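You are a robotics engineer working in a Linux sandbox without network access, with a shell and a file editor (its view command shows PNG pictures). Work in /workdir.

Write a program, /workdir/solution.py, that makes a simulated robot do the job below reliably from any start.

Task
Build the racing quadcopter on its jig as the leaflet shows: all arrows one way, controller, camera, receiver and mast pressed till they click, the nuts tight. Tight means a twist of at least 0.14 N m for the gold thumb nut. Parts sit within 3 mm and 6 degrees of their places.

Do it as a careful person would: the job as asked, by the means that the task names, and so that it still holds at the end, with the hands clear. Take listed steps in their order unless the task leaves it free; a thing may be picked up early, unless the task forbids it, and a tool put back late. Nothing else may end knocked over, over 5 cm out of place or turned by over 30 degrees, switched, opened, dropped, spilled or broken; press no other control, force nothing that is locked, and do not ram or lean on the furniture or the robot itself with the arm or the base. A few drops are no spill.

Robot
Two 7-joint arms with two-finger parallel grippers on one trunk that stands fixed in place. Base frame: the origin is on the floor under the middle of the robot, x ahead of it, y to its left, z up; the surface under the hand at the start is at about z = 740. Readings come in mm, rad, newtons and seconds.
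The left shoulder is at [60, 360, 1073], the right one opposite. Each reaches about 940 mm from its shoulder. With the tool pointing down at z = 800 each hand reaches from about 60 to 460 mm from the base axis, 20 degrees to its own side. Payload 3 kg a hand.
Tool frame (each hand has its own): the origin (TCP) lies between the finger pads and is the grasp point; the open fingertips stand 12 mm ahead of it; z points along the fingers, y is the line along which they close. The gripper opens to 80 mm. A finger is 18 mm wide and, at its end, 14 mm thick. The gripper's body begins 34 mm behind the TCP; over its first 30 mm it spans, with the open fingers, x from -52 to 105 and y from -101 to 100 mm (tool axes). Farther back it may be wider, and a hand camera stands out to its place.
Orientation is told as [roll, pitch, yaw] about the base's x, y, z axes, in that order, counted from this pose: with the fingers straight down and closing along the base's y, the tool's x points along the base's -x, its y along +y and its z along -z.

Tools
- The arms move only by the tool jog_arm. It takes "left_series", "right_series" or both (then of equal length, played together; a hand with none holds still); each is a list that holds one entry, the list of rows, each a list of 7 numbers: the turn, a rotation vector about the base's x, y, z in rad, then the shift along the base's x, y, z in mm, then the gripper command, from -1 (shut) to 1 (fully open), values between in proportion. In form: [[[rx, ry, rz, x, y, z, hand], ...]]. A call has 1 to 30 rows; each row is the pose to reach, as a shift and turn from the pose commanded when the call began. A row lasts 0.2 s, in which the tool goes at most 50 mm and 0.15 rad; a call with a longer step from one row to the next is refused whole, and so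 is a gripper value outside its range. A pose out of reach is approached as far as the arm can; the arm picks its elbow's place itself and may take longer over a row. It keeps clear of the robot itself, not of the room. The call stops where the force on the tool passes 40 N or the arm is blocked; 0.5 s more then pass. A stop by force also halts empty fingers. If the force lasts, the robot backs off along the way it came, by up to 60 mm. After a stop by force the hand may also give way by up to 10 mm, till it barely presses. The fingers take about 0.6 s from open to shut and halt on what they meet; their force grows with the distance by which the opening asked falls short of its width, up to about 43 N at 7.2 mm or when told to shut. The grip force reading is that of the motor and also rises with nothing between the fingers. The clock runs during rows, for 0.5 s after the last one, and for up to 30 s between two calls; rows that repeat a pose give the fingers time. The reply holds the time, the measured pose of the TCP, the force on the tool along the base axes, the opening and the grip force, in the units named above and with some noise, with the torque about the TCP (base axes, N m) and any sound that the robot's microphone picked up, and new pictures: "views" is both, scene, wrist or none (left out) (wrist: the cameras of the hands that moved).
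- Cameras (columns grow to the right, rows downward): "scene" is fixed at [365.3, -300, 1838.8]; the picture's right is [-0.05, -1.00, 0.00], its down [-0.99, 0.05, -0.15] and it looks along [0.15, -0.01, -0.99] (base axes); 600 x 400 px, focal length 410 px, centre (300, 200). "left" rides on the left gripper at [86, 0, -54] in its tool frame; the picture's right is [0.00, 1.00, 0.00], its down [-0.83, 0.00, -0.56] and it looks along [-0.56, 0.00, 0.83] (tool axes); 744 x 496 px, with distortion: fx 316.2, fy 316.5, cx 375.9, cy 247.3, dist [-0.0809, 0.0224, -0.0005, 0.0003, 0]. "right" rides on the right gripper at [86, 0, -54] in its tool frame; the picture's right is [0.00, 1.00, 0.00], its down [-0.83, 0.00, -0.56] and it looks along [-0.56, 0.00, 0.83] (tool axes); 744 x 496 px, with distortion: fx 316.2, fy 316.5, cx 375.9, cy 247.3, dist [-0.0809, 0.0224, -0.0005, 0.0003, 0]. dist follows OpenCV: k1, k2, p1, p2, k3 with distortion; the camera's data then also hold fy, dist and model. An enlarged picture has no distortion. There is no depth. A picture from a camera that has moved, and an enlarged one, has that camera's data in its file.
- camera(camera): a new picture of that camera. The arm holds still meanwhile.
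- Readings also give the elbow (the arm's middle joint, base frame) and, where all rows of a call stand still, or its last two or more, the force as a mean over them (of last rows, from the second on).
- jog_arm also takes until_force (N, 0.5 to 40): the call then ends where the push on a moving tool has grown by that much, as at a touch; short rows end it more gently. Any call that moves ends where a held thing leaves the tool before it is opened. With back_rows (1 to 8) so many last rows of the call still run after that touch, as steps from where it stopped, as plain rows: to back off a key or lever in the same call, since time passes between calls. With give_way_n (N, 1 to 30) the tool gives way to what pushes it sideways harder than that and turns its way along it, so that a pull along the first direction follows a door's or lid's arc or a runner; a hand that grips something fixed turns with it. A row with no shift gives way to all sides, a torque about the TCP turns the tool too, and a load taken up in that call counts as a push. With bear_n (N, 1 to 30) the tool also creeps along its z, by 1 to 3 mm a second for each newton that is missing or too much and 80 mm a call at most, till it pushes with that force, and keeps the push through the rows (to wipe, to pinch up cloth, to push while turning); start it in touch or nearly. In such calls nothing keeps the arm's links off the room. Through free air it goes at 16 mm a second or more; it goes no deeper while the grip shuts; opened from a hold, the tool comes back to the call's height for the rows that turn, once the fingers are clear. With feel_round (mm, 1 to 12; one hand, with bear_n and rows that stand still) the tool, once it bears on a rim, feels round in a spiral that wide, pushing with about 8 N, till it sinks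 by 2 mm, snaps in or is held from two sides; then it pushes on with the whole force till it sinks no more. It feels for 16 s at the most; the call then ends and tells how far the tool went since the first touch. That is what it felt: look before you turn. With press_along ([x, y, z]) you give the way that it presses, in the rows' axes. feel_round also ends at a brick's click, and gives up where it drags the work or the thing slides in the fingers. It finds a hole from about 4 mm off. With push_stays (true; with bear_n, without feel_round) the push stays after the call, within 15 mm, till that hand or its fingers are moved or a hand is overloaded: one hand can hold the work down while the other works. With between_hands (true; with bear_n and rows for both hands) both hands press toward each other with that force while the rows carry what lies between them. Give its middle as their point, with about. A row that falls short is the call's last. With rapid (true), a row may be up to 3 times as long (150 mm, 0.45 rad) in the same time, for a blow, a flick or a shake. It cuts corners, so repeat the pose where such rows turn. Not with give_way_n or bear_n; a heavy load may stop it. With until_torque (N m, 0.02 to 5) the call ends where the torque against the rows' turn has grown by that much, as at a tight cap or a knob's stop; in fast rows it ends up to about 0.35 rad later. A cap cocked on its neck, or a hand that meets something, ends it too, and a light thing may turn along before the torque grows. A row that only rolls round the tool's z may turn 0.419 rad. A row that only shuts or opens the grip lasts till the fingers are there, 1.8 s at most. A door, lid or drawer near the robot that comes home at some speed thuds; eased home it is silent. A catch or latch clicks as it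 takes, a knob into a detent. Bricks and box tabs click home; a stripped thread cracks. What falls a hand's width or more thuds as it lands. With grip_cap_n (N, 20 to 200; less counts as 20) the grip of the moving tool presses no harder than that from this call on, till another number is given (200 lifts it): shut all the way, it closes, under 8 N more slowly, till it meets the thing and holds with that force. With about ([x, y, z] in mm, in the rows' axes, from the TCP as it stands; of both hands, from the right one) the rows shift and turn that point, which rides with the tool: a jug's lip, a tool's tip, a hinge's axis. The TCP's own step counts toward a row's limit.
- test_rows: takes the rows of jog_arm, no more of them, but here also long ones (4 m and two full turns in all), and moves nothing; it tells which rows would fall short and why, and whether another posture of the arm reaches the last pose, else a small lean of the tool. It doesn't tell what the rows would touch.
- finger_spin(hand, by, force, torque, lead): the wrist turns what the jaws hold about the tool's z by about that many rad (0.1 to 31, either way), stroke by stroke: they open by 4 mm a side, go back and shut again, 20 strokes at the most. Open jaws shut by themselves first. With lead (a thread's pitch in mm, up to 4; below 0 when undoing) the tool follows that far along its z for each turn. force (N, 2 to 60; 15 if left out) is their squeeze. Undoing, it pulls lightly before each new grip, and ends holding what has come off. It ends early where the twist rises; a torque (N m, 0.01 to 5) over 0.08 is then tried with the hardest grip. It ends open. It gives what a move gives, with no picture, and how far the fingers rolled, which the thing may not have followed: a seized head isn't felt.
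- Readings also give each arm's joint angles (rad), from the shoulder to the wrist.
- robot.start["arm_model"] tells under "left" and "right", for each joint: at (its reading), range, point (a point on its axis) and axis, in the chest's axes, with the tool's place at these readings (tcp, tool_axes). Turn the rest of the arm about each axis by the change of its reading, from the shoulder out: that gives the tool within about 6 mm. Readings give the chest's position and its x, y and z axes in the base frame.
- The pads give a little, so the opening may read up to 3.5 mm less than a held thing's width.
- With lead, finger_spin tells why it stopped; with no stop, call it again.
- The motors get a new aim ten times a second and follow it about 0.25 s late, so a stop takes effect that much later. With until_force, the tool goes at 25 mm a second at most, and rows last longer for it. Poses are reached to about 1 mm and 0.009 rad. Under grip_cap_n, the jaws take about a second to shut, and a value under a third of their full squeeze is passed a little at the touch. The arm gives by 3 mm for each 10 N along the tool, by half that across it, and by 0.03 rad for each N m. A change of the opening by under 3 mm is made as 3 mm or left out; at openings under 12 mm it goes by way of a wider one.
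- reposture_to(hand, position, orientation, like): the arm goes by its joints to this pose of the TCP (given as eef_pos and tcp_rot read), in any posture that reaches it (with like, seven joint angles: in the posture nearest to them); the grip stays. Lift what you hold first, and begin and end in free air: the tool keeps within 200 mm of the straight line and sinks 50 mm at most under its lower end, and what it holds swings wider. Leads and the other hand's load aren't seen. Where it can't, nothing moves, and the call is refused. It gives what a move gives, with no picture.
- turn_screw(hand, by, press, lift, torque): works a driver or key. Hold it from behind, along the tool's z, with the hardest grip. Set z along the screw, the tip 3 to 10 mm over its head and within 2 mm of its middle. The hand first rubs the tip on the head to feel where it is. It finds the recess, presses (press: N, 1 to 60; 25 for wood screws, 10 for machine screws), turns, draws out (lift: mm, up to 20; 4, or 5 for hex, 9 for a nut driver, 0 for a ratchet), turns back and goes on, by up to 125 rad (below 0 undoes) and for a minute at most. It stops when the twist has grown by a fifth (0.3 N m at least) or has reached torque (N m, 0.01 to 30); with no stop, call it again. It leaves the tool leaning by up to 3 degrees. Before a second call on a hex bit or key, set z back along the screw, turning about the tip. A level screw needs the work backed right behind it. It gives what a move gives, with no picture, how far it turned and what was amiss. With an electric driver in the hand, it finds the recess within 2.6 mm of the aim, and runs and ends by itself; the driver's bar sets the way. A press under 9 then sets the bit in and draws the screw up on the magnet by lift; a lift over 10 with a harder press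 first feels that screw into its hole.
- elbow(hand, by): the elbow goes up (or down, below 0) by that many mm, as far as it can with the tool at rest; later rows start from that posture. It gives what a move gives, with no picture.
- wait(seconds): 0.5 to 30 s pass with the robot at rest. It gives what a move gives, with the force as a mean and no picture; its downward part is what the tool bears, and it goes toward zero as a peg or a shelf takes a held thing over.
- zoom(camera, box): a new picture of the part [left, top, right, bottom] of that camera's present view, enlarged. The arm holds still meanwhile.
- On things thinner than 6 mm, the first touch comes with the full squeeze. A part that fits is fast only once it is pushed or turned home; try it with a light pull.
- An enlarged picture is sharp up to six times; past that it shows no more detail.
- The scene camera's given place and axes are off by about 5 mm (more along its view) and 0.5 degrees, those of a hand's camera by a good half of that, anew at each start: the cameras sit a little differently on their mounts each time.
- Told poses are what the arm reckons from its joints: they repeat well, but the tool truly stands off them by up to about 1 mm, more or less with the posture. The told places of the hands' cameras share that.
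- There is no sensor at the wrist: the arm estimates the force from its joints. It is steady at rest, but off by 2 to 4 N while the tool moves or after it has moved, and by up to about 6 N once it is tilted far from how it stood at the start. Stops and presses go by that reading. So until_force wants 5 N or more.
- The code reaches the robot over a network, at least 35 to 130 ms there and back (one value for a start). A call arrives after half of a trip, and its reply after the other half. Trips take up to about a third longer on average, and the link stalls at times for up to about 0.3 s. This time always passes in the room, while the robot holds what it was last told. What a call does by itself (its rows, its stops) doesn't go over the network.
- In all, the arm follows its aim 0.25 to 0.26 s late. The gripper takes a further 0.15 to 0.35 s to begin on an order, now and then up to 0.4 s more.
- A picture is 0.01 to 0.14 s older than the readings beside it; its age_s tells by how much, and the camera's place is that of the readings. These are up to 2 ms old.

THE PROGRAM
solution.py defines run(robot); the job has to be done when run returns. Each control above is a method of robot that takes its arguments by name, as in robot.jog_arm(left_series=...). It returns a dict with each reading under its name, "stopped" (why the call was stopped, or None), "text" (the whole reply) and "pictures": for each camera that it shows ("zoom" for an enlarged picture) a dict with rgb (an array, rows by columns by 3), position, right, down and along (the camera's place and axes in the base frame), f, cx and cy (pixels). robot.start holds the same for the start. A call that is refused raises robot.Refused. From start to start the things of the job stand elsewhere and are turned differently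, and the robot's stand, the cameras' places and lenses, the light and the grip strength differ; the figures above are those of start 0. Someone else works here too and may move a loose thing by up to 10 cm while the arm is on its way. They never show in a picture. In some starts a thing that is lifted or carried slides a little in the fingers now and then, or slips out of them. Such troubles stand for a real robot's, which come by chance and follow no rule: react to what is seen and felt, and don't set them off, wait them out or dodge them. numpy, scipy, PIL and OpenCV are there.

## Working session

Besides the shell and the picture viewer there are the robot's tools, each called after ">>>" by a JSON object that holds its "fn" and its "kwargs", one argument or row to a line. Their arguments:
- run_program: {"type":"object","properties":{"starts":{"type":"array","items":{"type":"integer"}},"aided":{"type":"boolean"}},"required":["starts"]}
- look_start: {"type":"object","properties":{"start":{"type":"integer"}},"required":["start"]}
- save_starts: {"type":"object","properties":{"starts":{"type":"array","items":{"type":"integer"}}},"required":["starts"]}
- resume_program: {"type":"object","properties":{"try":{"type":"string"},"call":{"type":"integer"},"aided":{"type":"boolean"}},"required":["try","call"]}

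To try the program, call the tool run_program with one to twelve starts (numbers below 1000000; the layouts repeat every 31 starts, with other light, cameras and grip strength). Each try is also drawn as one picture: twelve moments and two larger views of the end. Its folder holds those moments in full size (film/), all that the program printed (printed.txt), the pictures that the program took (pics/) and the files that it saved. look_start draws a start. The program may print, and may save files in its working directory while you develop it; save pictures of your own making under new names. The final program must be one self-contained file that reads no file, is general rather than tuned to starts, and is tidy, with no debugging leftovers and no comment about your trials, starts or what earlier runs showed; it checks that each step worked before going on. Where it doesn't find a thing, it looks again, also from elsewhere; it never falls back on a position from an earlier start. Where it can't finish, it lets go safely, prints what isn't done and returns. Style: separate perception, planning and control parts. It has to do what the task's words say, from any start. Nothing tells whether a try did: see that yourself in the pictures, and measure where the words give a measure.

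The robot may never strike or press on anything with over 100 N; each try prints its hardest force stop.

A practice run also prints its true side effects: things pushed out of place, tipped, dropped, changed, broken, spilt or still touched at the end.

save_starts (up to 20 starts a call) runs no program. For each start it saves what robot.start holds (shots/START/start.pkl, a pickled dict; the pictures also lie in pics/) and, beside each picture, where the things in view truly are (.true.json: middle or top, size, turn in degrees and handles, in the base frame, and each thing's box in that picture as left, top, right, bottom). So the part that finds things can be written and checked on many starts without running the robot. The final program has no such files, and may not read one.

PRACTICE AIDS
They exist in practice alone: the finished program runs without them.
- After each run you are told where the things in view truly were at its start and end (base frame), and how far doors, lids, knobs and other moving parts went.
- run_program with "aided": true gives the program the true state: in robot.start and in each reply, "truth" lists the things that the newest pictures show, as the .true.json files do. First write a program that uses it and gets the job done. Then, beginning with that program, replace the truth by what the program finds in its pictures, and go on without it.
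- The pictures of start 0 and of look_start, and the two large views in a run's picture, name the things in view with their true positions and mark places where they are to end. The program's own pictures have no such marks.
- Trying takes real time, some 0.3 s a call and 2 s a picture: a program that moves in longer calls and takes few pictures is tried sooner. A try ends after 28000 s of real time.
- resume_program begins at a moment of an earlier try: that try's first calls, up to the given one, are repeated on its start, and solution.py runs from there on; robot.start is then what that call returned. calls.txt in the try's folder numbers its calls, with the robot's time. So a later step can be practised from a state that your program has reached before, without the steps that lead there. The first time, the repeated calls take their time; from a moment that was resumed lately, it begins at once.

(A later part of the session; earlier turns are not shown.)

```bash
cd /workdir; cat src/c_world.py src/g_arm.py src/h_route.py
```

```text
# =====================================================================================
# The world: what stands where, and how high the hand has to be to clear it
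# =====================================================================================

TIGHT, WIDE, ROOMY = 1.2, 4.0, 12.0  # sideways margins: for the fingers, for the rest of the hand, and on the way
Load = namedtuple("Load", "thing hold pinch")  # a part in the hand, its pose in the tool's frame, and where it is held


def looked_up(first, heights, places, pitch=1.0):
    """The heights of a grid with an empty border, at these places."""
    rows, columns = (np.clip(places[..., k] / pitch - first[k] + 0.5, 0, heights.shape[k] - 1).astype(np.intp)
                     for k in (0, 1))
    return heights[rows, columns]


class Thing:
    """Something on the table; doubt is how far off (mm) its pose may be."""

    def __init__(self, kind, pose, doubt):
        self.kind, self.shape, self.seat = kind, SHAPES[kind], None
        self.put(pose, doubt)

    def put(self, pose, doubt):
        self.pose, self.doubt, self.reliefs = pose, doubt, {}
        self.middle, corners = apply(pose, self.shape.middle), apply(pose, self.shape.corners)
        self.low, self.high = corners.min(0), corners.max(0)
        self.bounds = np.array([self.low - [doubt + 1, doubt + 1, 1e3], self.high + [doubt + 1, doubt + 1, 30]])

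    @property
    def body(self):
        return self.shape, self.pose

    def heights(self, places, margin):
        """How high the thing reaches within that margin of each place; 0 where it is farther off."""
        if not self.reliefs:
            first, top, _, _ = self.shape.relief(self.pose)
            self.reliefs[0] = first, np.maximum(top, 0)
        grow = round(margin + self.doubt) if margin else 0
        if grow not in self.reliefs:
            first, top = self.reliefs[0]
            disc = cv2.getStructuringElement(cv2.MORPH_ELLIPSE, (2 * grow + 1,) * 2)
            self.reliefs[grow] = first - grow, cv2.dilate(np.pad(top, grow), disc)
        return looked_up(*self.reliefs[grow], places)

    def reaches_over(self, other):
        return other.heights(apply(self.pose, part_points(self.kind)), 0).astype(bool).mean() > 0.05

    def lies_on(self, other):
        if (self.low[:2] > other.high[:2]).any() or (self.high[:2] < other.low[:2]).any():
            return False
        first, _, owner, foot = self.shape.relief(self.pose)
        below = other.heights(np.argwhere(owner >= 0) + first, 0)
        gaps = (foot[owner >= 0] - below)[below > 0]
        return len(gaps) > 8 and np.median(gaps) > -2.5


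class World:
    def __init__(self, level):
        self.level, self.things, self.walls, self.jig = level, [], [], None
        self.hints, self.misses, self.random = [], Counter(), np.random.default_rng(0)
        self.clutter = np.zeros(2), np.zeros((1, 1), np.float32), 1.0

    def loose(self, *kinds):
        return [thing for thing in self.things if thing.kind in (kinds or KIT) and not thing.seat]

    def fixed(self):
        return [thing for thing in self.things if thing.kind not in KIT or thing.seat]

    def others(self, *left_out):
        return [thing for thing in self.things if thing not in left_out]

    def missing(self, kind):
        return KIT[kind] - sum(thing.kind == kind for thing in self.things)

    def occupant(self, seat):
        return next((thing for thing in self.things if thing.seat is seat), None)

    def open_seats(self, *kinds):
        return [seat for seat in SEATS if seat.kind in (kinds or KIT) and not self.occupant(seat)]

    def finished_build(self):
        return [Thing(seat.kind, self.jig.pose @ seat.pose, 0.0) for seat in SEATS]

    def to_come(self, seat):
        """The parts that will be built in between now and this seat's turn."""
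        earlier = itertools.takewhile(lambda pair: pair[0] is not seat, zip(SEATS, self.finished_build))
        return [thing for other, thing in earlier if not self.occupant(other)]

    def heights(self, places, margin, things):
        """How high the table, the walls or these things reach within that margin of each place."""
        heights = np.full(places.shape[:-1], self.level, np.float32)
        low, high = places.min(-2), places.max(-2)
        bounds = np.array([thing.bounds for thing in things]).reshape(-1, 2, 3)[..., :places.shape[-1]]
        nears = ((bounds[:, 0] - margin < high[..., None, :]) & (bounds[:, 1] + margin > low[..., None, :])).all(-1).T
        for thing, near in itertools.compress(zip(things, nears), nears.any(tuple(range(1, nears.ndim)))):
            heights[near] = np.maximum(heights[near], thing.heights(places[..., :2][near], margin))
        for (x, y, _), distance in self.walls:
            if np.maximum(low[..., :2] * (x, y), high[..., :2] * (x, y)).sum(-1).max() > distance - margin:
                heights[x * places[..., 0] + y * places[..., 1] > distance - margin] = 1e4
        return heights

    def rise(self, points, margin, things):
        """How far each set of points has to go up to be over all that is within the margin; far below zero, a bound."""
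        return np.maximum((self.heights(points, margin, things) - points[..., 2]).max(-1), -30)

    def clutter_at(self, places):
        """How high something that is no known thing may reach at each place."""
        first, heights, pitch = self.clutter
        return self.level + looked_up(first, heights, places, pitch)


def skin_of(solids, spacing):
    """Points over the outside of these solids."""
    points = np.vstack([solid.skin(spacing) for solid in solids])
    return points[np.min([solid.gaps(points) for solid in solids], axis=0) > -1]


@functools.cache
def part_points(kind):
    return skin_of(SHAPES[kind].solids, 3.5)


PAD = box(-9, 9, 0, 14.3, -5.3, 12)
FINGER_POINTS = skin_of([Solid(corners) for corners in (PAD, finger_solids(0)[2], palm_solids(0)[0])], 2.6)
PALM_POINTS = skin_of([Solid(corners) for corners in palm_solids(0)[2:]], 8.0)
PALM_POINTS = PALM_POINTS[(PALM_POINTS[:, 2] > -99) | (norm(PALM_POINTS[:, :2]) > 45)]


def finger_points(width):
    one = FINGER_POINTS + [0, width / 2, 0]
    return np.vstack([one, one * [-1, -1, 1]])


def finger_rise(world, poses, width, things, margin=TIGHT):
    return world.rise(placed(poses, finger_points(width)), margin, things) + 0.3


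def palm_rise(world, poses, things, margin=WIDE):
    return world.rise(placed(poses, PALM_POINTS), margin, things) + 2.5


def hand_rise(world, poses, width, things, margin=TIGHT):
    return np.maximum(finger_rise(world, poses, width, things, margin), palm_rise(world, poses, things))
# =====================================================================================
# Planning, part 1: an arm's kinematics
# =====================================================================================

WRIST_REACH = 710.0
BALL = unit(np.array([p for p in itertools.product((-1, -0.4, 0.4, 1), repeat=3) if np.abs(p).max() == 1]))
BALL_RADII = np.array([85, 85, 64, 62, 52, 54, 58, 72, 68, 60, 56, 65, 65, 50.0])
BALL_SWAYS = np.array([1, 1, 0.5, 0.5, 0.1, 0.1, 0.1, 1, 1, 0.8, 0.6, 0, 0, 0])  # how much each one moves with the elbow


class Arm:
    """Of the seven joints, the third one swivels the elbow; it is chosen, and the other six follow from the tool's pose."""

    def __init__(self, start, side):
        self.side, model = side, start["arm_model"][side]
        frame, origin = np.array(start["chest axes"]), np.array(start["chest position"])
        self.rest, self.limits = np.array(model["at"]), np.array(model["range"])
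        points, axes = np.array(model["point"]) @ frame + origin, unit(np.array(model["axis"]) @ frame)
        self.tool = shift(*np.array(model["tcp"]) @ frame + origin)
        self.tool[:3, :3] = Rotation.from_matrix((np.array(model["tool_axes"]) @ frame).T).as_matrix()
        self.shoulder, self.sense, wrist = points[0], np.sign(axes[0, 2]), apply(inverse(self.tool), points[5])
        self.wrist_behind, self.wrist_aside = -wrist[2], norm(wrist[:2])
        self.lines = np.stack([np.c_[points, np.ones(7)], np.c_[axes, np.zeros(7)]], -1)
        self.twists = np.zeros((7, 4, 4))
        self.twists[:, :3, :3] = np.cross(axes[:, None], np.eye(3)[None]).transpose(0, 2, 1)
        self.twists[:, :3, 3] = np.cross(points, axes)
        self.squares = self.twists @ self.twists

    def forward(self, joints):
        """The tool's pose, and each joint's place and axis; also for many postures at once."""
        angles = (joints - self.rest)[..., None, None]
        links = np.eye(4) + np.sin(angles) * self.twists + (1 - np.cos(angles)) * self.squares
        for k in range(1, 7):
            links[..., k, :, :] = links[..., k - 1, :, :] @ links[..., k, :, :]
        lines = links @ self.lines
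        return links[..., 6, :, :] @ self.tool, lines[..., :3, 0], lines[..., :3, 1]

    def track(self, joints, pose):
        """The joints near these that reach the pose with the same swivel, or None."""
        for _ in range(25):
            tool, points, axes = self.forward(joints)
            spin = cv2.Rodrigues(pose[:3, :3] @ tool[:3, :3].T)[0].ravel()
            miss = np.concatenate([(pose[:3, 3] - tool[:3, 3]) / 1000, spin])
            if norm(miss[:3]) < 2e-4 and norm(spin) < 1e-3:
                return joints
            slopes = np.vstack([cross(axes, tool[:3, 3] - points).T / 1000, axes.T]) * [1, 1, 0, 1, 1, 1, 1]
            change = slopes.T @ np.linalg.solve(slopes @ slopes.T + 1e-5 * np.eye(6), miss)
            joints = joints + change * min(1, 0.5 / np.abs(change).max())
        return None

    def stretch(self, pose):
        """How far from the shoulder the wrist is at the least, with the tool in this pose."""
        x, y, z = (self.shoulder - pose[:3, 3]) @ pose[:3, :3]
        return math.hypot(z + self.wrist_behind, math.hypot(x, y) - self.wrist_aside)

    def posture(self, pose, swivel=0.0):
        """The joints that reach the pose with the elbow up, or None."""
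        if self.stretch(pose) > WRIST_REACH:
            return None
        behind = pose[:3, 3] - self.wrist_behind * pose[:3, 2] - self.shoulder
        joints = np.array([np.arctan2(behind[1], behind[0]) * self.sense - 0.8 * swivel, 0.5, swivel, 1.6, 0, 1.04, 0])
        tool, _, axes = self.forward(joints)
        joints[6] = np.arctan2(cross(tool[:3, 1], pose[:3, 1]) @ axes[6], tool[:3, 1] @ pose[:3, 1])
        joints = self.track(joints, pose)
        if joints is not None:
            joints[6] = self.limits[6].mean() + wrap(joints[6] - self.limits[6].mean())
        return joints

    def slack(self, joints):
        """How far (rad) the joints are from the ends of their ranges; below zero also when the arm is too stretched."""
        stretch = norm(self.forward(joints)[1][5] - self.shoulder) - WRIST_REACH
        return min((joints - self.limits[:, 0]).min(), (self.limits[:, 1] - joints).min()) - max(stretch, 0) / 10

    def balls(self, postures):
        """For each posture, the middles of the balls that cover the arm from the elbow on; the last three cover the hand."""
        tools, points, axes = self.forward(postures)
        elbow, wrist, flange, beside = points[:, 3], points[:, 5], points[:, 6], 72 * axes[:, 5] * self.sense
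        middles = [elbow + 45 * axes[:, 3], elbow - 45 * axes[:, 3], wrist, wrist + beside]
        middles += [flange - height * tools[:, :3, 2] for height in (20, 85, 150)]
        middles += [elbow + share * (wrist - elbow) + aside * beside
                    for share, aside in ((0.2, 0), (0.4, 0.2), (0.6, 0.7), (0.8, 1))]
        return np.concatenate([np.stack(middles, 1), placed(tools, np.array([(0, -55, -60), (0, 55, -60), (65, 0, -60)]))], 1)
# =====================================================================================
# Planning, part 2: routes through free air
# =====================================================================================

STRIDE, SWING = 46.0, 0.14  # the longest step and turn of one row
SNUG = 2.5  # the sideways margin that will do near the two ends of a route
SWIVELS = (0.0, -0.3, 0.3, -0.65, 0.65)
PARKS = {"left": shift(360, 520, 1000) @ TOOL_DOWN, "right": shift(380, -380, 990) @ TOOL_DOWN}
HAND_CORNERS = np.array([(0, 0, 12), (0, 104, -60), (0, -104, -60), (106, 0, -60), (0, 0, -250)])
Stop = namedtuple("Stop", "pose joints")


def leg(start, end):
    """Rows that lead straight from one pose to another, and start and end gently."""
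    step = step_between(start, end)
    length = max(norm(step[:3]) / STRIDE, norm(step[3:]) / SWING, 0.01)
    strides = np.array([0.45] + [1.0] * max(0, int(np.ceil(length - 0.9))) + [0.45] * int(length > 0.45))
    return [moved(start, share * step) for share in np.cumsum(strides) / strides.sum()]


def subdivided(start, end):
    step = step_between(start, end)
    count = int(max(norm(step[:3]) / 49.5, norm(step[3:]) / 0.148)) + 1
    return [moved(start, step * k / count) for k in range(1, count + 1)]


class Planner:
    """Plans for one arm, while the other one is parked."""

    def __init__(self, world, arm, other):
        self.world, self.arm, self.beside = world, arm, other.balls(other.posture(PARKS[other.side])[None])[0]

    def arm_clear(self, postures, sway=0.0):
        """For each posture, whether the arm keeps off the other arm, the walls and all things, if its elbow sways so far."""
        middles, radii = self.arm.balls(postures), BALL_RADII + sway * BALL_SWAYS
        gaps = norm(middles[:, :, None] - self.beside) - radii[:, None] - BALL_RADII
        points = (middles[:, :, None] + radii[:, None, None] * BALL)[:, :-3].reshape(len(postures), -1, 3)
        return (gaps.min((1, 2)) > 43 + sway) & (self.world.rise(points, WIDE, self.world.things) < -WIDE)

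    def stances(self, *poses):
        """The postures at the first pose from which the arm gets to all the others as well."""
        for swivel in SWIVELS if max(map(self.arm.stretch, poses)) < WRIST_REACH else ():
            postures = []
            for pose in poses:
                joints = self.arm.track(postures[-1], pose) if postures else self.arm.posture(pose, swivel)
                if joints is None or self.arm.slack(joints) < 0.12:
                    break
                postures.append(joints)
            else:
                if self.arm_clear(np.array(postures), 8.0).all():
                    yield postures[0]

    def reaches(self, *poses):
        return next(self.stances(*poses), None) is not None

    def headroom(self, poses, width, load, margin=ROOMY):
        """How far the hand, with its load, has to go up at each pose to pass over everything."""
        poses, things = np.array(poses), self.world.others(load and load.thing)
        points = [finger_points(width)[::3], PALM_POINTS[::2]]
        points += [apply(load.hold, part_points(load.thing.kind))] if load else []
        points = placed(poses, np.vstack(points))
        rise = self.world.rise(points, margin, things) + margin
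        if margin < ROOMY:
            return rise
        clutter = (self.world.clutter_at(points) - points[..., 2]).max(1)
        return np.maximum(rise, np.minimum(clutter, 60 + self.world.level - poses[:, 2, 3]))

    def stops_from(self, pose, joints):
        """This stop and others, above it and on the way to where the hand can turn freely."""
        inward = (self.arm.shoulder - pose[:3, 3])[:2]
        to_hub = inward + [450, -170 * np.sign(self.arm.shoulder[1])]
        stops, offsets = [Stop(pose, joints)], [(0, 0), 0.4 * to_hub, to_hub] + [0.16 * inward] * int(norm(inward) > 650)
        for offset, height in list(itertools.product(offsets, (0, 45, 120, 220)))[1:]:
            there = shift(*offset, height) @ pose
            posture = self.arm.track(joints, there) if there[2, 3] < self.world.level + 380 else None
            stops += [Stop(there, posture)] if posture is not None and self.arm.slack(posture) > 0.06 else []
        return stops

    def hazard(self, first, last, ends, width, load):
        """The price (s) of the risk in going from one stop to another by the joints; infinite if the way is blocked.

        An arm that starts too near to something may still move away from it.
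        """
        corners = placed(self.arm.forward(np.linspace(first.joints, last.joints, 9))[0], HAND_CORNERS)
        postures = np.linspace(first.joints, last.joints, 8 + int(norm(np.diff(corners, axis=0)).max(1).sum() / 10))
        poses = self.arm.forward(postures)[0]
        line = np.linspace(first.pose, last.pose, len(poses))[:, :3, 3]
        if norm(poses[:, :3, 3] - line).max() > 150 or poses[:, 2, 3].min() < line[:, 2].min() - 35:
            return np.inf
        arm_clear, hand_clear = self.arm_clear(postures[::-2])[::-1], self.headroom(poses, width, load, SNUG) < -2
        if not (arm_clear[0 if arm_clear[0] else 3:].all() and hand_clear[0 if hand_clear[0] else 3:].all()):
            return np.inf
        corners = placed(poses, HAND_CORNERS[:4])
        far = poses[np.min([norm((corners - apply(end, HAND_CORNERS[:4]))[..., :2]).max(1) for end in ends], axis=0) > 45]
        if not len(far) or self.headroom(far, width, load).max() < 0:
            return 0.0
        return 12.0 if self.headroom(far, width, load, WIDE).max() < 0 else np.inf

    def quickest(self, stops, width, load):
        """The quickest safe way from the first of these stops to the last, by any of the others; or None."""
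        postures, checked = np.array([stop.joints for stop in stops]), set()
        times = 1.0 + 1.3 * np.abs(postures[:, None] - postures).max(-1)
        times[:, ~self.arm_clear(postures) | (self.headroom([stop.pose for stop in stops], width, load, SNUG) > -2)] = np.inf
        while True:
            before, path = dijkstra(times, indices=0, return_predecessors=True)[1], [len(stops) - 1]
            while path[0] > 0:
                path.insert(0, before[path[0]])
            if path[0] < 0:
                return None
            step = next((step for step in zip(path, path[1:]) if step not in checked), None)
            if step is None:
                return [stops[index] for index in path[1:]]
            times[step] += self.hazard(stops[step[0]], stops[step[1]], (stops[0].pose, stops[-1].pose), width, load)
            checked.add(step)

    def route(self, start, joints, poses, width, load):
        """The stops on the way to the first of the poses, in a stance that suits them all; or None."""
        tracked = self.arm.track(joints, start)
        outward = self.stops_from(start, joints if tracked is None or np.abs(tracked - joints).max() > 0.3 else tracked)
        stances = sorted(self.stances(*poses), key=lambda last: 4 * abs(last[2]) + np.abs(last - joints).max())
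        ways = (self.quickest(outward + self.stops_from(poses[0], last)[::-1], width, load) for last in stances[:3])
        return next(filter(None, ways), None)

    def viewpoint(self, pose):
        """The pose, a little way back from this one, from which the open hand's camera looks at what it is to take."""
        for back in (pose @ shift(z=-50), raised(pose, 50)):
            rise = self.headroom([back], FULLY_OPEN, None, WIDE)[0] + 4
            if rise < 45:
                return raised(back, max(0, rise))
        return None

    def hover(self, pose, width, load, least=10.0):
        """The pose straight above this one from which the hand can set off."""
        for height in np.arange(least, 130, 8):
            if self.headroom([raised(pose, height)], width, load, SNUG + 0.5)[0] < -3:
                return raised(pose, height)
        return raised(pose, 130)
```

```bash
cd /workdir; cat src/k_hand.py src/l_rig.py
```

```text
# =====================================================================================
# Control, part 1: an arm with its gripper and camera
# =====================================================================================

GRIP_CAP = 60.0  # above the full squeeze; it only makes the fingers shut more gently


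def camera_pose(picture):
    pose = shift(*picture["position"])
    axes = np.array([picture["right"], picture["down"], picture["along"]]).T
    pose[:3, :3] = Rotation.from_matrix(axes).as_matrix()
    return pose


class Dropped(Exception):
    """The part has left the fingers."""


class Hand:
    """Moves count from the measured pose, so that each one also makes up for what the one before fell short."""

    def __init__(self, robot, side):
        self.robot, self.side, self.arm = robot, side, Arm(robot.start, side)
        self.opening, self.load, self.least_width, self.sounds = FULLY_OPEN, None, 0.0, ""
        self.read(robot.start)
        picture = robot.start["pictures"][side]
        self.mount = inverse(self.pose) @ camera_pose(picture)
        self.lens, self.neutral = View(picture, np.eye(4)), table_colour([picture["rgb"]])

    def read(self, reply):
        def reading(name):
            return np.array(reply[f"{self.side}_{name}"], float)

        self.pose = np.eye(4)
        self.pose[:3, :3] = Rotation.from_euler("xyz", reading("tcp_rot")).as_matrix() @ TOOL_DOWN[:3, :3]
        self.pose[:3, 3] = reading("eef_pos")
        self.joints, self.width, self.force = reading("joint angles"), float(reading("width")), reading("force")
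        self.stopped, self.sounds = reply["stopped"], self.sounds + str(reply.get("heard") or "")
        log.reply(self, reply)  #dev
        if self.load and self.width < self.least_width:
            raise Dropped

    def use(self, tool, **arguments):
        self.read(getattr(self.robot, tool)(hand=self.side, **arguments))

    def jog(self, steps, **options):
        """One call with these steps (a shift, then a turn) from the present aim. Returns why it stopped, or None."""
        grip = float(np.clip(2 * self.opening / FULLY_OPEN - 1, -1, 1))
        rows = [[float(number) for number in (*step[3:], *step[:3], grip)] for step in steps]
        log.call(self, rows, options)  #dev
        self.read(self.robot.jog_arm(**{f"{self.side}_series": [rows]}, **options))
        return self.stopped

    def follow(self, poses, **options):
        """Goes through the poses. Returns why it did not get to the last one, or None."""
        poses = list(poses)
        while poses:
            poses = subdivided(self.pose, poses[0]) + poses[1:]
            steps = [step_between(self.pose, pose) for pose in poses[:30]]
            steps = list(itertools.takewhile(lambda step: norm(step[3:]) < 2.9, steps))
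            if self.jog(steps, **options):
                return self.stopped
            miss, poses = step_between(self.pose, poses[len(steps) - 1]), poses[len(steps):]
            if norm(miss[:3]) > 15 or norm(miss[3:]) > 0.12:
                return "the arm fell short"
        return None

    def swing(self, pose, joints):
        """Goes by the joints to a pose and posture, or by rows along the same way. Returns why it stopped, or None."""
        orientation = Rotation.from_matrix((pose @ TOOL_DOWN)[:3, :3]).as_euler("xyz")
        try:
            log.call(self, [np.r_[pose[:3, 3], joints]], "swing")  #dev
            self.use("reposture_to", position=pose[:3, 3].tolist(), orientation=orientation.tolist(), like=joints.tolist())
        except self.robot.Refused:
            log.say("refused", self.side, self.pose[:3, 3].round(), pose[:3, 3].round())  #dev
            way = np.linspace(self.joints, joints, 3 + int(np.abs(joints - self.joints).max() / 0.06))
            return self.follow([*self.arm.forward(way[1:-1])[0], pose])
        return self.stopped or ("the arm fell short" if norm((pose - self.pose)[:3, 3]) > 15 else None)

    def go(self, pose, **options):
        return self.follow(leg(self.pose, pose), **options)

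    def creep(self, pose, stride, **options):
        """Goes straight to the pose in rows of about that length."""
        step = step_between(self.pose, pose)
        count = int(np.clip(np.ceil(max(norm(step[:3]) / stride, norm(step[3:]) / 0.05)), 1, 30))
        return self.jog([step * (k + 1) / count for k in range(count)], **options)

    def hold_still(self, rows=1):
        self.jog(np.zeros((rows, 6)))

    def touch(self, pose, stride, force, near):
        """Creeps toward the pose till the hand meets something, and returns whether it did.

        The force reading wanders, so a stop that is not near the height expected counts only if it comes twice.
        """
        for _ in range(4):
            height = self.pose[2, 3]
            if not self.creep(pose, stride, until_force=force):
                return False
            if self.pose[2, 3] < near or self.pose[2, 3] > height - 0.4:
                break
        return True

    def grip(self, opening):
        """Moves the fingers; a stop by force halts them, so the order is then given again."""
        self.opening = opening
        for _ in range(3):
            if not self.jog(np.zeros((1, 6)), grip_cap_n=GRIP_CAP):
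                break

    def look(self, around=None):
        """A picture; enlarged to show these points, if any are given."""
        camera = self.pose @ self.mount
        if around is None:
            picture = self.robot.camera(camera=self.side)["pictures"][self.side]
        else:
            pixels = np.clip(self.lens.pixels(apply(inverse(camera), around)), 0, self.lens.size)
            share = np.clip((np.ptp(pixels, axis=0) / self.lens.size).max(), 1 / 6, 0.999)
            half = share * self.lens.size / 2
            middle = np.clip((pixels.min(0) + pixels.max(0)) / 2, half, self.lens.size - half)
            edges = np.r_[middle - half, middle + half].tolist()
            picture = self.robot.zoom(camera=self.side, box=edges)["pictures"]["zoom"]
        view = View(picture, camera, [(hand_shape(round(self.width)), self.pose)], self.neutral)
        log.view(self, view, picture)  #dev
        return view
# =====================================================================================
# Control, part 2: moving the arms about, and looking for things
# =====================================================================================

STATIONS = {  # for each round of looking: the camera's place from the jig, how steeply it looks down, and its turn
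    "right": [[(-220, -230, 80, 0), (30, -240, 65, 0), (10, 0, 65, 0), (-220, 30, 80, 0)],
              [(-280, -120, 88, 0), (-100, -240, 75, -35), (90, -230, 58, -20), (-90, 60, 75, 20)]],
    "left": [[(-220, 390, 80, 0), (-110, 220, 68, 0), (10, 400, 65, 0)],
             [(-270, 280, 88, 0), (-100, 430, 75, -25), (70, 330, 58, 0)]]}


class Unfinished(Exception):
    """The job cannot go on."""


class OutOfReach(Unfinished):
    """There is no way to take a part, for now."""


class Rig:
    """The two arms. One works while the other one is parked, and an empty hand travels open."""

    def __init__(self, robot, world):
        self.hands = {side: Hand(robot, side) for side in PARKS}
        left, right = (hand.arm for hand in self.hands.values())
        self.planners = {"left": Planner(world, left, right), "right": Planner(world, right, left)}
        self.working = self.hands["left"]

    def lift_clear(self, hand, least=0.0):
        planner = self.planners[hand.side]
        heights = [planner.hover(hand.pose, width, hand.load, least)[2, 3] - hand.pose[2, 3]
                   for width in ([hand.width] if hand.load else [hand.width, (hand.width + FULLY_OPEN) / 2, FULLY_OPEN])]
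        if max(heights) > 0.5:
            hand.go(raised(hand.pose, max(heights)))

    def travel(self, hand, *poses):
        """Takes the hand to the first pose, in free air, in a stance that suits the others. Returns whether it got there."""
        if self.working not in (None, hand):
            self.park()
        self.working = hand
        self.lift_clear(hand)
        if not hand.load and hand.opening < FULLY_OPEN:
            hand.grip(FULLY_OPEN)
        stops = self.planners[hand.side].route(hand.pose, hand.joints, poses, hand.width, hand.load)
        stopped = stops and any(hand.swing(*stop) for stop in stops)
        if stopped or not stops:  #dev
            log.say("travel", hand.side, stopped and hand.stopped or stopped or "no route", hand.pose[:3, 3].round(), poses[0][:3, 3].round())  #dev
        if stopped:
            hand.hold_still(3)
        return bool(stops) and not stopped

    def park(self):
        hand = self.working
        for _ in range(3):
            if self.working is None or self.travel(hand, PARKS[hand.side]):
                self.working = None
                return
            hand.go(raised(hand.pose, 40))
        raise Unfinished(f"the {hand.side} arm finds no way back")


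class Scout:
    """Takes pictures, and keeps the world up to date with them."""

    def __init__(self, rig, world):
        self.rig, self.world = rig, world

    def look_from(self, hand, place, elevation, yaw=0.0, leeway=180):
        """A picture from that place of the camera, or from so much nearer; None if the hand cannot get there."""
        planner, back = self.rig.planners[hand.side], unit((hand.arm.shoulder - place) * [1, 1, 0])
        pose = turn(z=yaw) @ turn(y=elevation + np.arcsin((TOOL_DOWN @ hand.mount)[2, 2])) @ TOOL_DOWN
        for distance in range(0, leeway + 1, 20):
            pose[:3, 3] = place + distance * back - pose[:3, :3] @ hand.mount[:3, 3]
            if hand.arm.stretch(pose) < EASY_STRETCH and planner.reaches(pose):
                if planner.headroom([pose], FULLY_OPEN, None)[0] < 0 and self.rig.travel(hand, pose):
                    hand.hold_still()
                    return hand.look()
        return None

    def look_at(self, place, count=2):
        """Up to so many pictures of a place on the table, from different sides."""
        views, bearings = [], []
        tall = [thing for thing in self.world.things
                if thing.high[2] > place[2] + 35 and norm((thing.middle - place)[:2]) > thing.shape.radius / 2]
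        for hand in sorted(self.rig.hands.values(),
                           key=lambda hand: norm((place - hand.arm.shoulder)[:2]) - 150 * (hand is self.rig.working)):
            ahead = np.arctan2(*(place - hand.arm.shoulder)[1::-1])
            for elevation, aside in itertools.product((68, 56, 44), (-20, 20, 0, -50, 50)):
                bearing = ahead + aside * DEG
                eye = place - apply(turn(z=bearing) @ turn(y=elevation * DEG), (250, 0, 0))
                hidden = any(thing.shape.hides(apply(inverse(thing.pose), [place + 15 * UP]), apply(inverse(thing.pose), eye), 8)[0]
                             for thing in tall)
                if len(views) < count and not hidden and all(abs(bearing - other) > 0.3 for other in bearings):
                    view = self.look_from(hand, eye, elevation * DEG, bearing, 0)
                    views, bearings = (views + [view], bearings + [bearing]) if view else (views, bearings)
            if views:
                break
        return views

    def tour(self, hand, number):
        """Pictures of the hand's side of the table, each with the tool's pose."""
        shots = []
        for x, y, elevation, yaw in STATIONS[hand.side][number]:
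            view = self.look_from(hand, self.world.jig.middle + [x, y, 330], elevation * DEG, yaw * DEG)
            shots += [(hand.pose, view)] if view else []
        return shots

    def find_jig(self):
        world, hand, views = self.world, self.rig.hands["right"], []
        ahead = hand.arm.shoulder * [1, 1, 0] + [440, 140, world.level + 340]
        world.jig = Thing("jig", shift(*ahead[:2] + [150, 0], world.level), 1.0)
        for y in (0, 170, -130):
            views += filter(None, [self.look_from(hand, ahead + [0, y, 0], 65 * DEG)])
            entry = find_wooden("jig", views, world.level, world.jig.middle)
            log("jig", entry.pose[:3, 3], entry.score)  #dev
            if entry.score > 0.55:
                world.jig.put(entry.pose, 1.0)
                return world.things.append(world.jig)
        raise Unfinished("the jig is not to be seen")

    def survey(self):
        """Finds the jig, sets the cameras right by it and by the fingers, and then finds everything else."""
        world, hands, shots, finger_views = self.world, list(self.rig.hands.values()), [], []
        self.find_jig()
        for number, hand in enumerate(hands):
            own = self.tour(hand, 0)
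            finger_views.append(mount_from_fingers(hand.look(apply(hand.pose, FINGERS.corners * 1.1)), hand.pose))
            hand.mount, hand.neutral = finger_views[-1].camera, table_colour([view.rgb for _, view in own])
            shots += [(number, tool, view) for tool, view in own]
        views = [view for _, _, view in shots]

        def remount():
            for number, tool, view in shots:
                view.camera, view.neutral, view.mask = tool @ hands[number].mount, hands[number].neutral, None

        remount()
        pose = find_wooden("jig", views, world.level, world.jig.middle).pose
        (hands[0].mount, hands[1].mount), pose = calibrate([hand.mount for hand in hands], finger_views, shots, pose)
        world.jig.put(flat(*pose[:3, 3], yaw_of(pose)), 0.3)
        world.level = pose[2, 3]
        remount()
        find_everything(world, views)
        log("missing", KIT - Counter(thing.kind for thing in world.things), [(t.kind, t.middle.round()) for t in world.things if t.kind not in KIT], world.walls)  #dev
        for kind in self.missing_kinds():
            self.follow_hints(kind, 1)
        if self.missing_kinds():
            self.look_around(1)
        log.dump(world)  #dev

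    def missing_kinds(self):
        return [kind for kind in SEARCH_ORDER if self.world.missing(kind)]

    def look_around(self, number):
        hands = sorted(self.rig.hands.values(), key=lambda hand: hand is not self.rig.working)
        self.take_stock([view for hand in hands for _, view in self.tour(hand, number)])

    def follow_hints(self, kind, wanted):
        """Takes a closer look at doubtful finds of a kind, as long as so many of it are missing."""
        for _ in range(3):
            hint = max((hint for hint in self.world.hints if hint.kind == kind), key=lambda hint: hint.score, default=None)
            if hint and self.world.missing(kind) >= wanted:
                self.take_stock(self.look_at(apply(hint.pose, SHAPES[kind].middle)))
                self.world.hints = [other for other in self.world.hints if norm(other.pose[:3, 3] - hint.pose[:3, 3]) > 40]

    def search(self, kind, near=None):
        """Looks for a part until one more of its kind is known: round the place given, at doubtful finds, all over."""
        missing = self.world.missing(kind)
        if near is not None:
            self.take_stock(self.look_at(near))
        for number in (1, 0):
            self.follow_hints(kind, missing)
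            if self.world.missing(kind) >= missing:
                self.look_around(number)
        self.follow_hints(kind, missing)

    def take_stock(self, views):
        """Forgets the parts that are no longer where they were, and looks for all that are missing."""
        gone = [thing for thing in self.world.loose() if missed_in(views, thing, self.world)]
        self.world.things = self.world.others(*gone)
        log("stock", "gone", [thing.kind for thing in gone], "missing", self.missing_kinds())  #dev
        find_parts(self.world, views, self.missing_kinds(), fallen=True)

    def find_again(self, thing, near):
        log("find again", thing.kind, near.round())  #dev
        self.world.things = self.world.others(thing)
        self.search(thing.kind, near)

    def inspect(self, hand, thing):
        """Measures a part, and those beside it, from close by. Returns whether it is still there."""
        hand.hold_still()
        view = hand.look(np.vstack([thing.middle + box(-38, 38, -38, 38, 0, 0), apply(thing.pose, thing.shape.corners * 1.15)]))
        pose, score = close_fit(self.world, thing, view)
        log("inspect", thing.kind, round(score, 2), step_between(thing.pose, pose) * [1, 1, 1, 57, 57, 57])  #dev
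        if score < SURE:
            return False
        thing.put(pose, 0.4)
        for other in self.world.loose():
            if other.doubt > 1 and norm(other.middle - thing.middle) < 60 + other.shape.radius:
                if view.sees(apply(other.pose, other.shape.points)).mean() > 0.7:
                    pose, score = close_fit(self.world, other, view)
                    if score > SURE + 0.1:
                        other.put(pose, 0.8)
        return True

    def measure_load(self, hand, view=None):
        """Measures how the part lies in the fingers, and returns whether that is much as it was thought to be.

        A part that cannot be made out counts as held askew.
        """
        load = hand.load
        if load.pinch.skew:
            return True
        view = view or hand.look(apply(hand.pose @ load.hold, load.thing.shape.corners * 1.3))
        measured, score = held_fit(view, hand.pose, load)
        hand.load = measured if score > 0.4 else load._replace(pinch=load.pinch._replace(skew=True))
        points = part_points(load.thing.kind)
        return norm(apply(hand.load.hold, points) - apply(load.hold, points)).max() < 3 + load.thing.shape.radius / 25

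    def finds_seated(self, hand, seat):
        """Whether a part shows on its seat, from where the hand is or else from farther off."""
        home = self.world.jig.pose @ seat.pose
        hand.hold_still()
        view = hand.look(apply(home, np.vstack([SHAPES[seat.kind].corners * 1.15, box(-35, 35, -35, 35, 0, 0)])))
        return is_seated(self.world, seat, view) or any(
            is_seated(self.world, seat, view) for view in self.look_at(apply(home, SHAPES[seat.kind].middle)))
```

```bash
cd /workdir; cat src/m_job.py
```

```text
# =====================================================================================
# Control, part 3: handling one part
# =====================================================================================

NUT_TORQUE, NUT_LEAD = 0.22, 0.8
STANDS_PROUD = {None: 2.0, "click": 3.5, "thread": 6.2}  # how high over its seat a part may come to rest, by fastening
NUDGES = (0.0, 0.0, 0.015, -0.015)  # how far the part is turned from where it seems to fit, at each try


class Handler:
    def __init__(self, rig, scout, tactics):
        self.rig, self.scout, self.tactics, self.world = rig, scout, tactics, scout.world

    def approach(self, thing, goal, at_once):
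        """Brings a hand to where it sees the part from close by, and returns it; None if there is no way to take it."""
        starts = {side: hand.pose for side, hand in self.rig.hands.items()}
        for side, grasp, _ in itertools.islice(self.tactics.moves(thing, goal, at_once, starts), 6):
            viewpoint = self.rig.planners[side].viewpoint(grasp.pose)
            if self.rig.travel(self.rig.hands[side], viewpoint, grasp.pose):
                return self.rig.hands[side]
        return None

    def take(self, hand, thing, goal, at_once):
        """Picks up the part in front of the hand. Returns the move that it made, or None if the hand is still empty."""
        if not self.scout.inspect(hand, thing):
            log.say("not there", thing.kind, thing.middle.round())  #dev
            return self.scout.find_again(thing, thing.middle)
        for move in itertools.islice(self.tactics.moves(thing, goal, at_once, {hand.side: hand.pose}), 6):
            above = self.rig.planners[hand.side].hover(move.grasp.pose, FULLY_OPEN, None)
            if self.rig.travel(hand, above, move.grasp.pose):
                log("take", thing.kind, hand.side, "direct" if move.direct else "skew" if move.grasp.pinch.skew else "relay", np.round(move.grasp.pinch.point), round(move.grasp.cost, 2), move.grasp.pose[:3, 3], round(np.arcsin(move.grasp.pose[2, 0]) / DEG), round(heading_of(move.grasp.pose) / DEG), round(hand.arm.stretch(move.grasp.pose)))  #dev
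                self.world.misses[thing.kind, move.grasp.pinch.axis, move.grasp.pinch.width] += 1
                if self.pinch(hand, thing, move.grasp):
                    self.world.misses.clear()
                    hand.creep(raised(hand.pose, 12), 4)
                    self.rig.lift_clear(hand, 20)
                    self.scout.measure_load(hand)
                    return move
                hand.go(raised(hand.pose, above[2, 3] - hand.pose[2, 3]))
                return self.scout.take_stock([hand.look()])
        return None

    def pinch(self, hand, thing, grasp):
        """Lowers the fingers round the part and shuts them. Returns whether they hold it."""
        height, pinch = grasp.pose[2, 3], grasp.pinch
        feel = "plate" in thing.kind and finger_rise(self.world, grasp.pose[None], grasp.opening, self.world.others(thing))[0] > -1.5
        hand.grip(grasp.opening)
        if hand.touch(raised(grasp.pose, 3), 5, 9, 0) or hand.touch(raised(grasp.pose, -4 * feel), 1.0, 5, height + 1.5):
            if hand.pose[2, 3] > height + 2:
                log.say("bumped", thing.kind, (hand.pose - grasp.pose)[:3, 3])  #dev
                return False
            hand.creep(raised(hand.pose, 1.1), 2)
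        elif feel:
            hand.creep(grasp.pose, 2)
        load = load_of(thing, hand.pose, pinch)
        hand.grip(0.0)
        log("gripped", hand.width, round(pinch.width, 1))  #dev
        if not (7 if pinch.skew else max(1, pinch.width - 4.5)) < hand.width < pinch.width + 2.5 + 6 * pinch.skew:
            log.say("missed", thing.kind, hand.width)  #dev
            hand.grip(grasp.opening)
            return False
        hand.load, hand.least_width = load, 7 if pinch.skew else max(1, hand.width - 4.5)
        return True

    def let_go(self, hand, opening, pose, doubt):
        thing, hand.load = hand.load.thing, None
        hand.grip(opening)
        thing.put(pose, doubt)
        hand.creep(raised(hand.pose, 10), 4)
        self.rig.lift_clear(hand)

    def carry(self, hand, plan):
        """Takes the load above the first tool pose of a plan that the arm gets to, and returns the plan's entry.

        An entry is (tool pose, least height above it, anything else, later tool poses). The plan is made anew if the part slides.
        """
        for _ in range(4):
            for entry in itertools.islice(plan(), 10):
                above = self.rig.planners[hand.side].hover(entry[0], hand.width + 1.5, hand.load, entry[1])
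                if self.rig.travel(hand, above, entry[0], *entry[3:]):
                    break
            else:
                return None
            hold = hand.load.hold
            if self.scout.measure_load(hand):
                return entry[0], entry[0] @ hold, entry[2]
        return None

    def set_down(self, hand, goal, avoid=()):
        """Puts the load on a free spot of the table."""
        thing, entry = hand.load.thing, self.carry(hand, lambda: ((tool, 10, pose) for tool, pose in self.tactics.ways_to_be_rid_of(
            hand.side, hand.load, hand.pose, goal, avoid)))
        if entry is None:
            raise Unfinished(f"there is no place to set the {thing.kind} down")
        tool, planned, rest = entry
        log("set down", thing.kind, rest[:3, 3], round(np.arcsin(tool[2, 0]) / DEG), round(heading_of(tool) / DEG))  #dev
        sunk = np.subtract(*(apply(pose, thing.shape.corners)[:, 2].min() for pose in (planned, tool @ hand.load.hold)))
        floor = tool[2, 3] + sunk
        if not hand.touch(raised(tool, sunk + 3), 4, 7, 0):
            hand.touch(raised(tool, sunk - 0.4), 1.2, 6, floor + 1.5)
        load = hand.load
        self.let_go(hand, opening_for(load), rest, 2.0)
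        if load.pinch.skew:
            self.scout.find_again(thing, thing.middle)

    def draw_near(self, hand, target):
        """Draws a far part toward the robot with the end of the motor arm in the hand."""
        things = self.world.others(target, hand.load.thing)
        entry = self.carry(hand, lambda: ((stroke.start, 25, stroke.pull, shift(*stroke.pull) @ stroke.start)
                                          for stroke in self.tactics.strokes(target, hand.load, things)))
        if entry:
            _, hoe, pull = entry
            tool = hoe @ inverse(hand.load.hold)
            log("stroke", target.kind, target.middle.round(), pull.round(), round(np.arcsin(hoe[2, 0]) / DEG), round(hand.arm.stretch(tool)))  #dev
            hand.creep(raised(tool, 15), 5)
            if hand.touch(tool, 3, 6, 0):
                tool = raised(tool, hand.pose[2, 3] - tool[2, 3] + 1.5)
            hand.creep(shift(*pull) @ tool, 6, until_force=12)
            target.put(shift(*(hand.pose - tool)[:2, 3]) @ target.pose, 10.0)
            hand.creep(shift(*-6 * unit(pull) + 12 * UP) @ hand.pose, 4)
        self.set_down(hand, self.tactics.last_seat(hand.load.thing), [target])
        if entry:
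            self.scout.find_again(target, target.middle)

    def line_up(self, hand, seat, tool):
        """Measures the load and the build in one picture from just over the pins. Returns the tool's pose for the seat."""
        shape = hand.load.thing.shape
        hand.creep(raised(tool, seat.entry + 6), 5, until_force=9)
        hand.hold_still()
        corners, home = shape.corners * 1.15, self.world.jig.pose @ seat.pose
        view = hand.look(np.vstack([apply(hand.pose @ hand.load.hold, corners), apply(home, corners),
                                    apply(home, box(-35, 35, -35, 35, 0, 0))]))
        self.scout.measure_load(hand, view)
        home = build_fit(self.world, view.behind([(shape, hand.pose @ hand.load.hold)])).pose @ seat.pose
        if seat.kind in ROUND:
            home = home @ turn(z=wrap(heading_of(hand.pose) - heading_of(home @ inverse(hand.load.hold))))
        return home @ inverse(hand.load.hold)

    def lower(self, hand, seat, tool, feel):
        """Lowers the load over its pins, feeling round for them if need be and allowed. Returns whether it went down."""
        proud = tool[2, 3] + STANDS_PROUD[seat.fastening]
        for height in (4.0, 2.2, 0.8):
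            hand.creep(raised(tool, seat.entry + height), 3)
        hand.sounds = ""
        if not hand.touch(raised(tool, seat.entry - 4), 1.0, 6, proud):
            hand.touch(raised(tool, -2.5), 3, 9, proud)
        elif feel and hand.pose[2, 3] > proud:
            hand.jog(np.zeros((2, 6)), bear_n=9, feel_round=3)
            log.say("felt", seat.kind, (hand.pose - tool)[:3, 3], hand.stopped)  #dev
            tool[:2, 3] = hand.pose[:2, 3]
        log("  down", step_between(tool, hand.pose) * [1, 1, 1, 57, 57, 57], hand.force)  #dev
        return hand.pose[2, 3] < proud

    def press_home(self, hand, tool):
        """Presses the load, harder each time, and returns whether it clicked."""
        for force in (27, 31, 34):
            if not hand.sounds:
                hand.creep(raised(tool, -14), 1.5, until_force=force)
                log("  pressed", step_between(tool, hand.pose) * [1, 1, 1, 57, 57, 57], hand.force, hand.sounds)  #dev
        return bool(hand.sounds)

    def tighten(self, hand):
        """Runs the nut down its thread, and returns whether it is tight. If not, the fingers hold it again."""
        load, hand.load, tight = hand.load, None, False
        for _ in range(SPINS):
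            hand.use("finger_spin", by=25, force=15, torque=NUT_TORQUE, lead=NUT_LEAD)
            log("  spun", hand.pose[:3, 3], hand.stopped)  #dev
            tight = "torque asked for" in (hand.stopped or "")
            if tight:
                break
        tight = tight or SPINS < 3  #dev
        if not tight:
            hand.grip(0.0)
        hand.load = load
        return tight

    def fit(self, hand, seat):
        """Brings the load over its pins, lowers it onto them and makes it fast; if that fails, sets it aside."""
        world, thing, planner = self.world, hand.load.thing, self.rig.planners[hand.side]
        for tool, opening in itertools.islice(self.tactics.seat_poses(seat, hand.load, hand.pose), 6):
            above = planner.hover(raised(tool, seat.entry), hand.width + 1.5, hand.load)
            if self.rig.travel(hand, above, tool):
                break
        else:
            return self.set_down(hand, seat)
        home = world.jig.pose @ seat.pose
        for number, nudge in enumerate(NUDGES):
            tool = moved(self.line_up(hand, seat, tool), [0, 0, 0, 0, 0, nudge])
            seated = shift(*(home - tool @ hand.load.hold)[:3, 3]) @ tool
            if hand.load.pinch.skew or hand_rise(world, seated[None], opening, world.others(thing))[0] > 2:
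                log.say("slid too far", seat.kind)  #dev
                break
            tool = moved(tool, np.r_[OFFSET, 0, 0, 0, 0])  #dev
            if self.lower(hand, seat, tool, number > 0 or any(OFFSET)):
                if seat.fastening is None or (self.press_home(hand, tool) if seat.fastening == "click" else self.tighten(hand)):
                    self.let_go(hand, opening, home, 0.0)
                    if seat.fastening or self.scout.finds_seated(hand, seat):
                        thing.seat = seat
                        return log("SEATED", seat.kind)  #dev
                    else:
                        log.say("not seated", seat.kind)  #dev
                        self.scout.find_again(thing, thing.middle)
                    return None
            log.say("no entry", seat.kind, round(hand.pose[2, 3] - tool[2, 3], 1))  #dev
            hand.creep(raised(hand.pose, tool[2, 3] + seat.entry + 4 - hand.pose[2, 3]), 4)
        self.rig.lift_clear(hand, 10)
        return self.set_down(hand, seat)


# =====================================================================================
# Control, part 4: the order of work
# =====================================================================================

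TABLE_LEVEL = 740.0  # roughly; the jig's pictures tell it better


class Job:
    def __init__(self, robot):
        self.world = World(TABLE_LEVEL)
        log.world = self.world  #dev
        self.rig = Rig(robot, self.world)
        self.scout, self.tactics = Scout(self.rig, self.world), Tactics(self.world, self.rig.planners)
        self.handler = Handler(self.rig, self.scout, self.tactics)
        self.tidied = Counter()

    def advance(self, thing, goal, at_once, waiting=()):
        """One step toward using a part for its goal or, if not at once, toward having it ready on a free spot.

        Waiting are the parts for whose sake this is done.
        """
        cover = [other for other in self.world.loose() if other not in (thing, *waiting) and other.lies_on(thing)]
        hand = None if cover else self.handler.approach(thing, goal, at_once)
        if hand is None:
            return self.make_way(thing, cover, (*waiting, thing))
        place = thing.middle
        try:
            move = self.handler.take(hand, thing, goal, at_once)
            if move and move.direct:
                (self.handler.draw_near if isinstance(goal, Thing) else self.handler.fit)(hand, goal)
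            elif move:
                self.handler.set_down(hand, goal, waiting)
        except Dropped:
            log.say("dropped", thing.kind, hand.pose[:3, 3].round())  #dev
            hand.load = None
            self.scout.find_again(thing, np.r_[hand.pose[:2, 3], self.world.level])
        if "plate" in thing.kind and self.scout.missing_kinds():
            self.scout.take_stock(self.scout.look_at(place))
        return None

    def make_way(self, thing, cover, waiting):
        """One step toward getting at a part: moves another one aside, or draws it nearer with a motor arm."""
        tactics, hoes = self.tactics, [hoe for hoe in self.world.loose(*HOES) if hoe not in waiting]
        blockers = cover or [other for other in tactics.pinch_blockers(thing) or [] if other not in waiting]
        if not blockers and hoes:
            blockers = tactics.stroke_blockers(thing)
        log("blocked", thing.kind, thing.middle.round(), blockers and [other.kind for other in blockers])  #dev
        if blockers is None or len(waiting) > 4 or not (blockers or hoes) or set(blockers) & set(waiting):
            raise OutOfReach(f"the {thing.kind} cannot be reached")
        if blockers:
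            other = min(blockers, key=lambda other: other.middle[0])
            return self.advance(other, tactics.last_seat(other), False, waiting)
        start = self.rig.hands[tactics.nearest_side(thing)].pose
        hoe = min(hoes, key=lambda hoe: norm(hoe.middle - thing.middle) + 500 * tactics.awkward(hoe)
                  - 1000 * any(tactics.direct_moves(hoe, thing, start)))
        return self.advance(hoe, thing, True, waiting)

    def tidy(self, seat):
        """Moves those parts to free spots that lie on the jig, or that would be hard to take at their turn."""
        while True:
            things = [thing for thing in self.world.loose() if self.tidied[thing.kind] < 6 + 3 * KIT[thing.kind] and (
                thing.reaches_over(self.world.jig) and thing.kind != seat.kind or self.tactics.awkward(thing))]
            if not things:
                return
            thing = min(things, key=lambda thing: thing.middle[0])
            self.tidied[thing.kind] += 1
            log("tidy", thing.kind, thing.middle.round())  #dev
            with contextlib.suppress(OutOfReach):
                self.advance(thing, self.tactics.last_seat(thing), False)

    def fill(self, seat):
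        home, tried = (self.world.jig.pose @ seat.pose)[:3, 3], Counter()
        for _ in range(14):
            self.tidy(seat)
            if not self.world.loose(seat.kind):
                self.scout.search(seat.kind)
            if not self.world.loose(seat.kind):
                raise Unfinished(f"no {seat.kind} is to be seen")
            thing = min(self.world.loose(seat.kind), key=lambda thing: norm(thing.middle - home) + 60 * tried[thing])
            tried[thing] += 1
            self.advance(thing, seat, True)
            if self.world.occupant(seat):
                return
        raise Unfinished(f"the {seat.kind} does not go onto its place")

    def withdraw(self):
        """Lowers whatever a hand still holds until it meets something, lets go, and parks the hand."""
        hand = self.rig.working
        if hand and hand.load:
            load, hand.load = hand.load, None
            hand.touch(raised(hand.pose, self.world.level - hand.pose[2, 3]), 6, 6, 0)
            hand.grip(opening_for(load))
        with contextlib.suppress(Unfinished):
            self.rig.park()


def run(robot):
    job = Job(robot)
    try:
        job.scout.survey()
        for seat in SEATS[:LIMIT]:
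            job.fill(seat)
    except Unfinished as trouble:
        print(f"Stopped: {trouble}. Not fitted: {', '.join(seat.kind for seat in job.world.open_seats())}.")
    job.withdraw()
```

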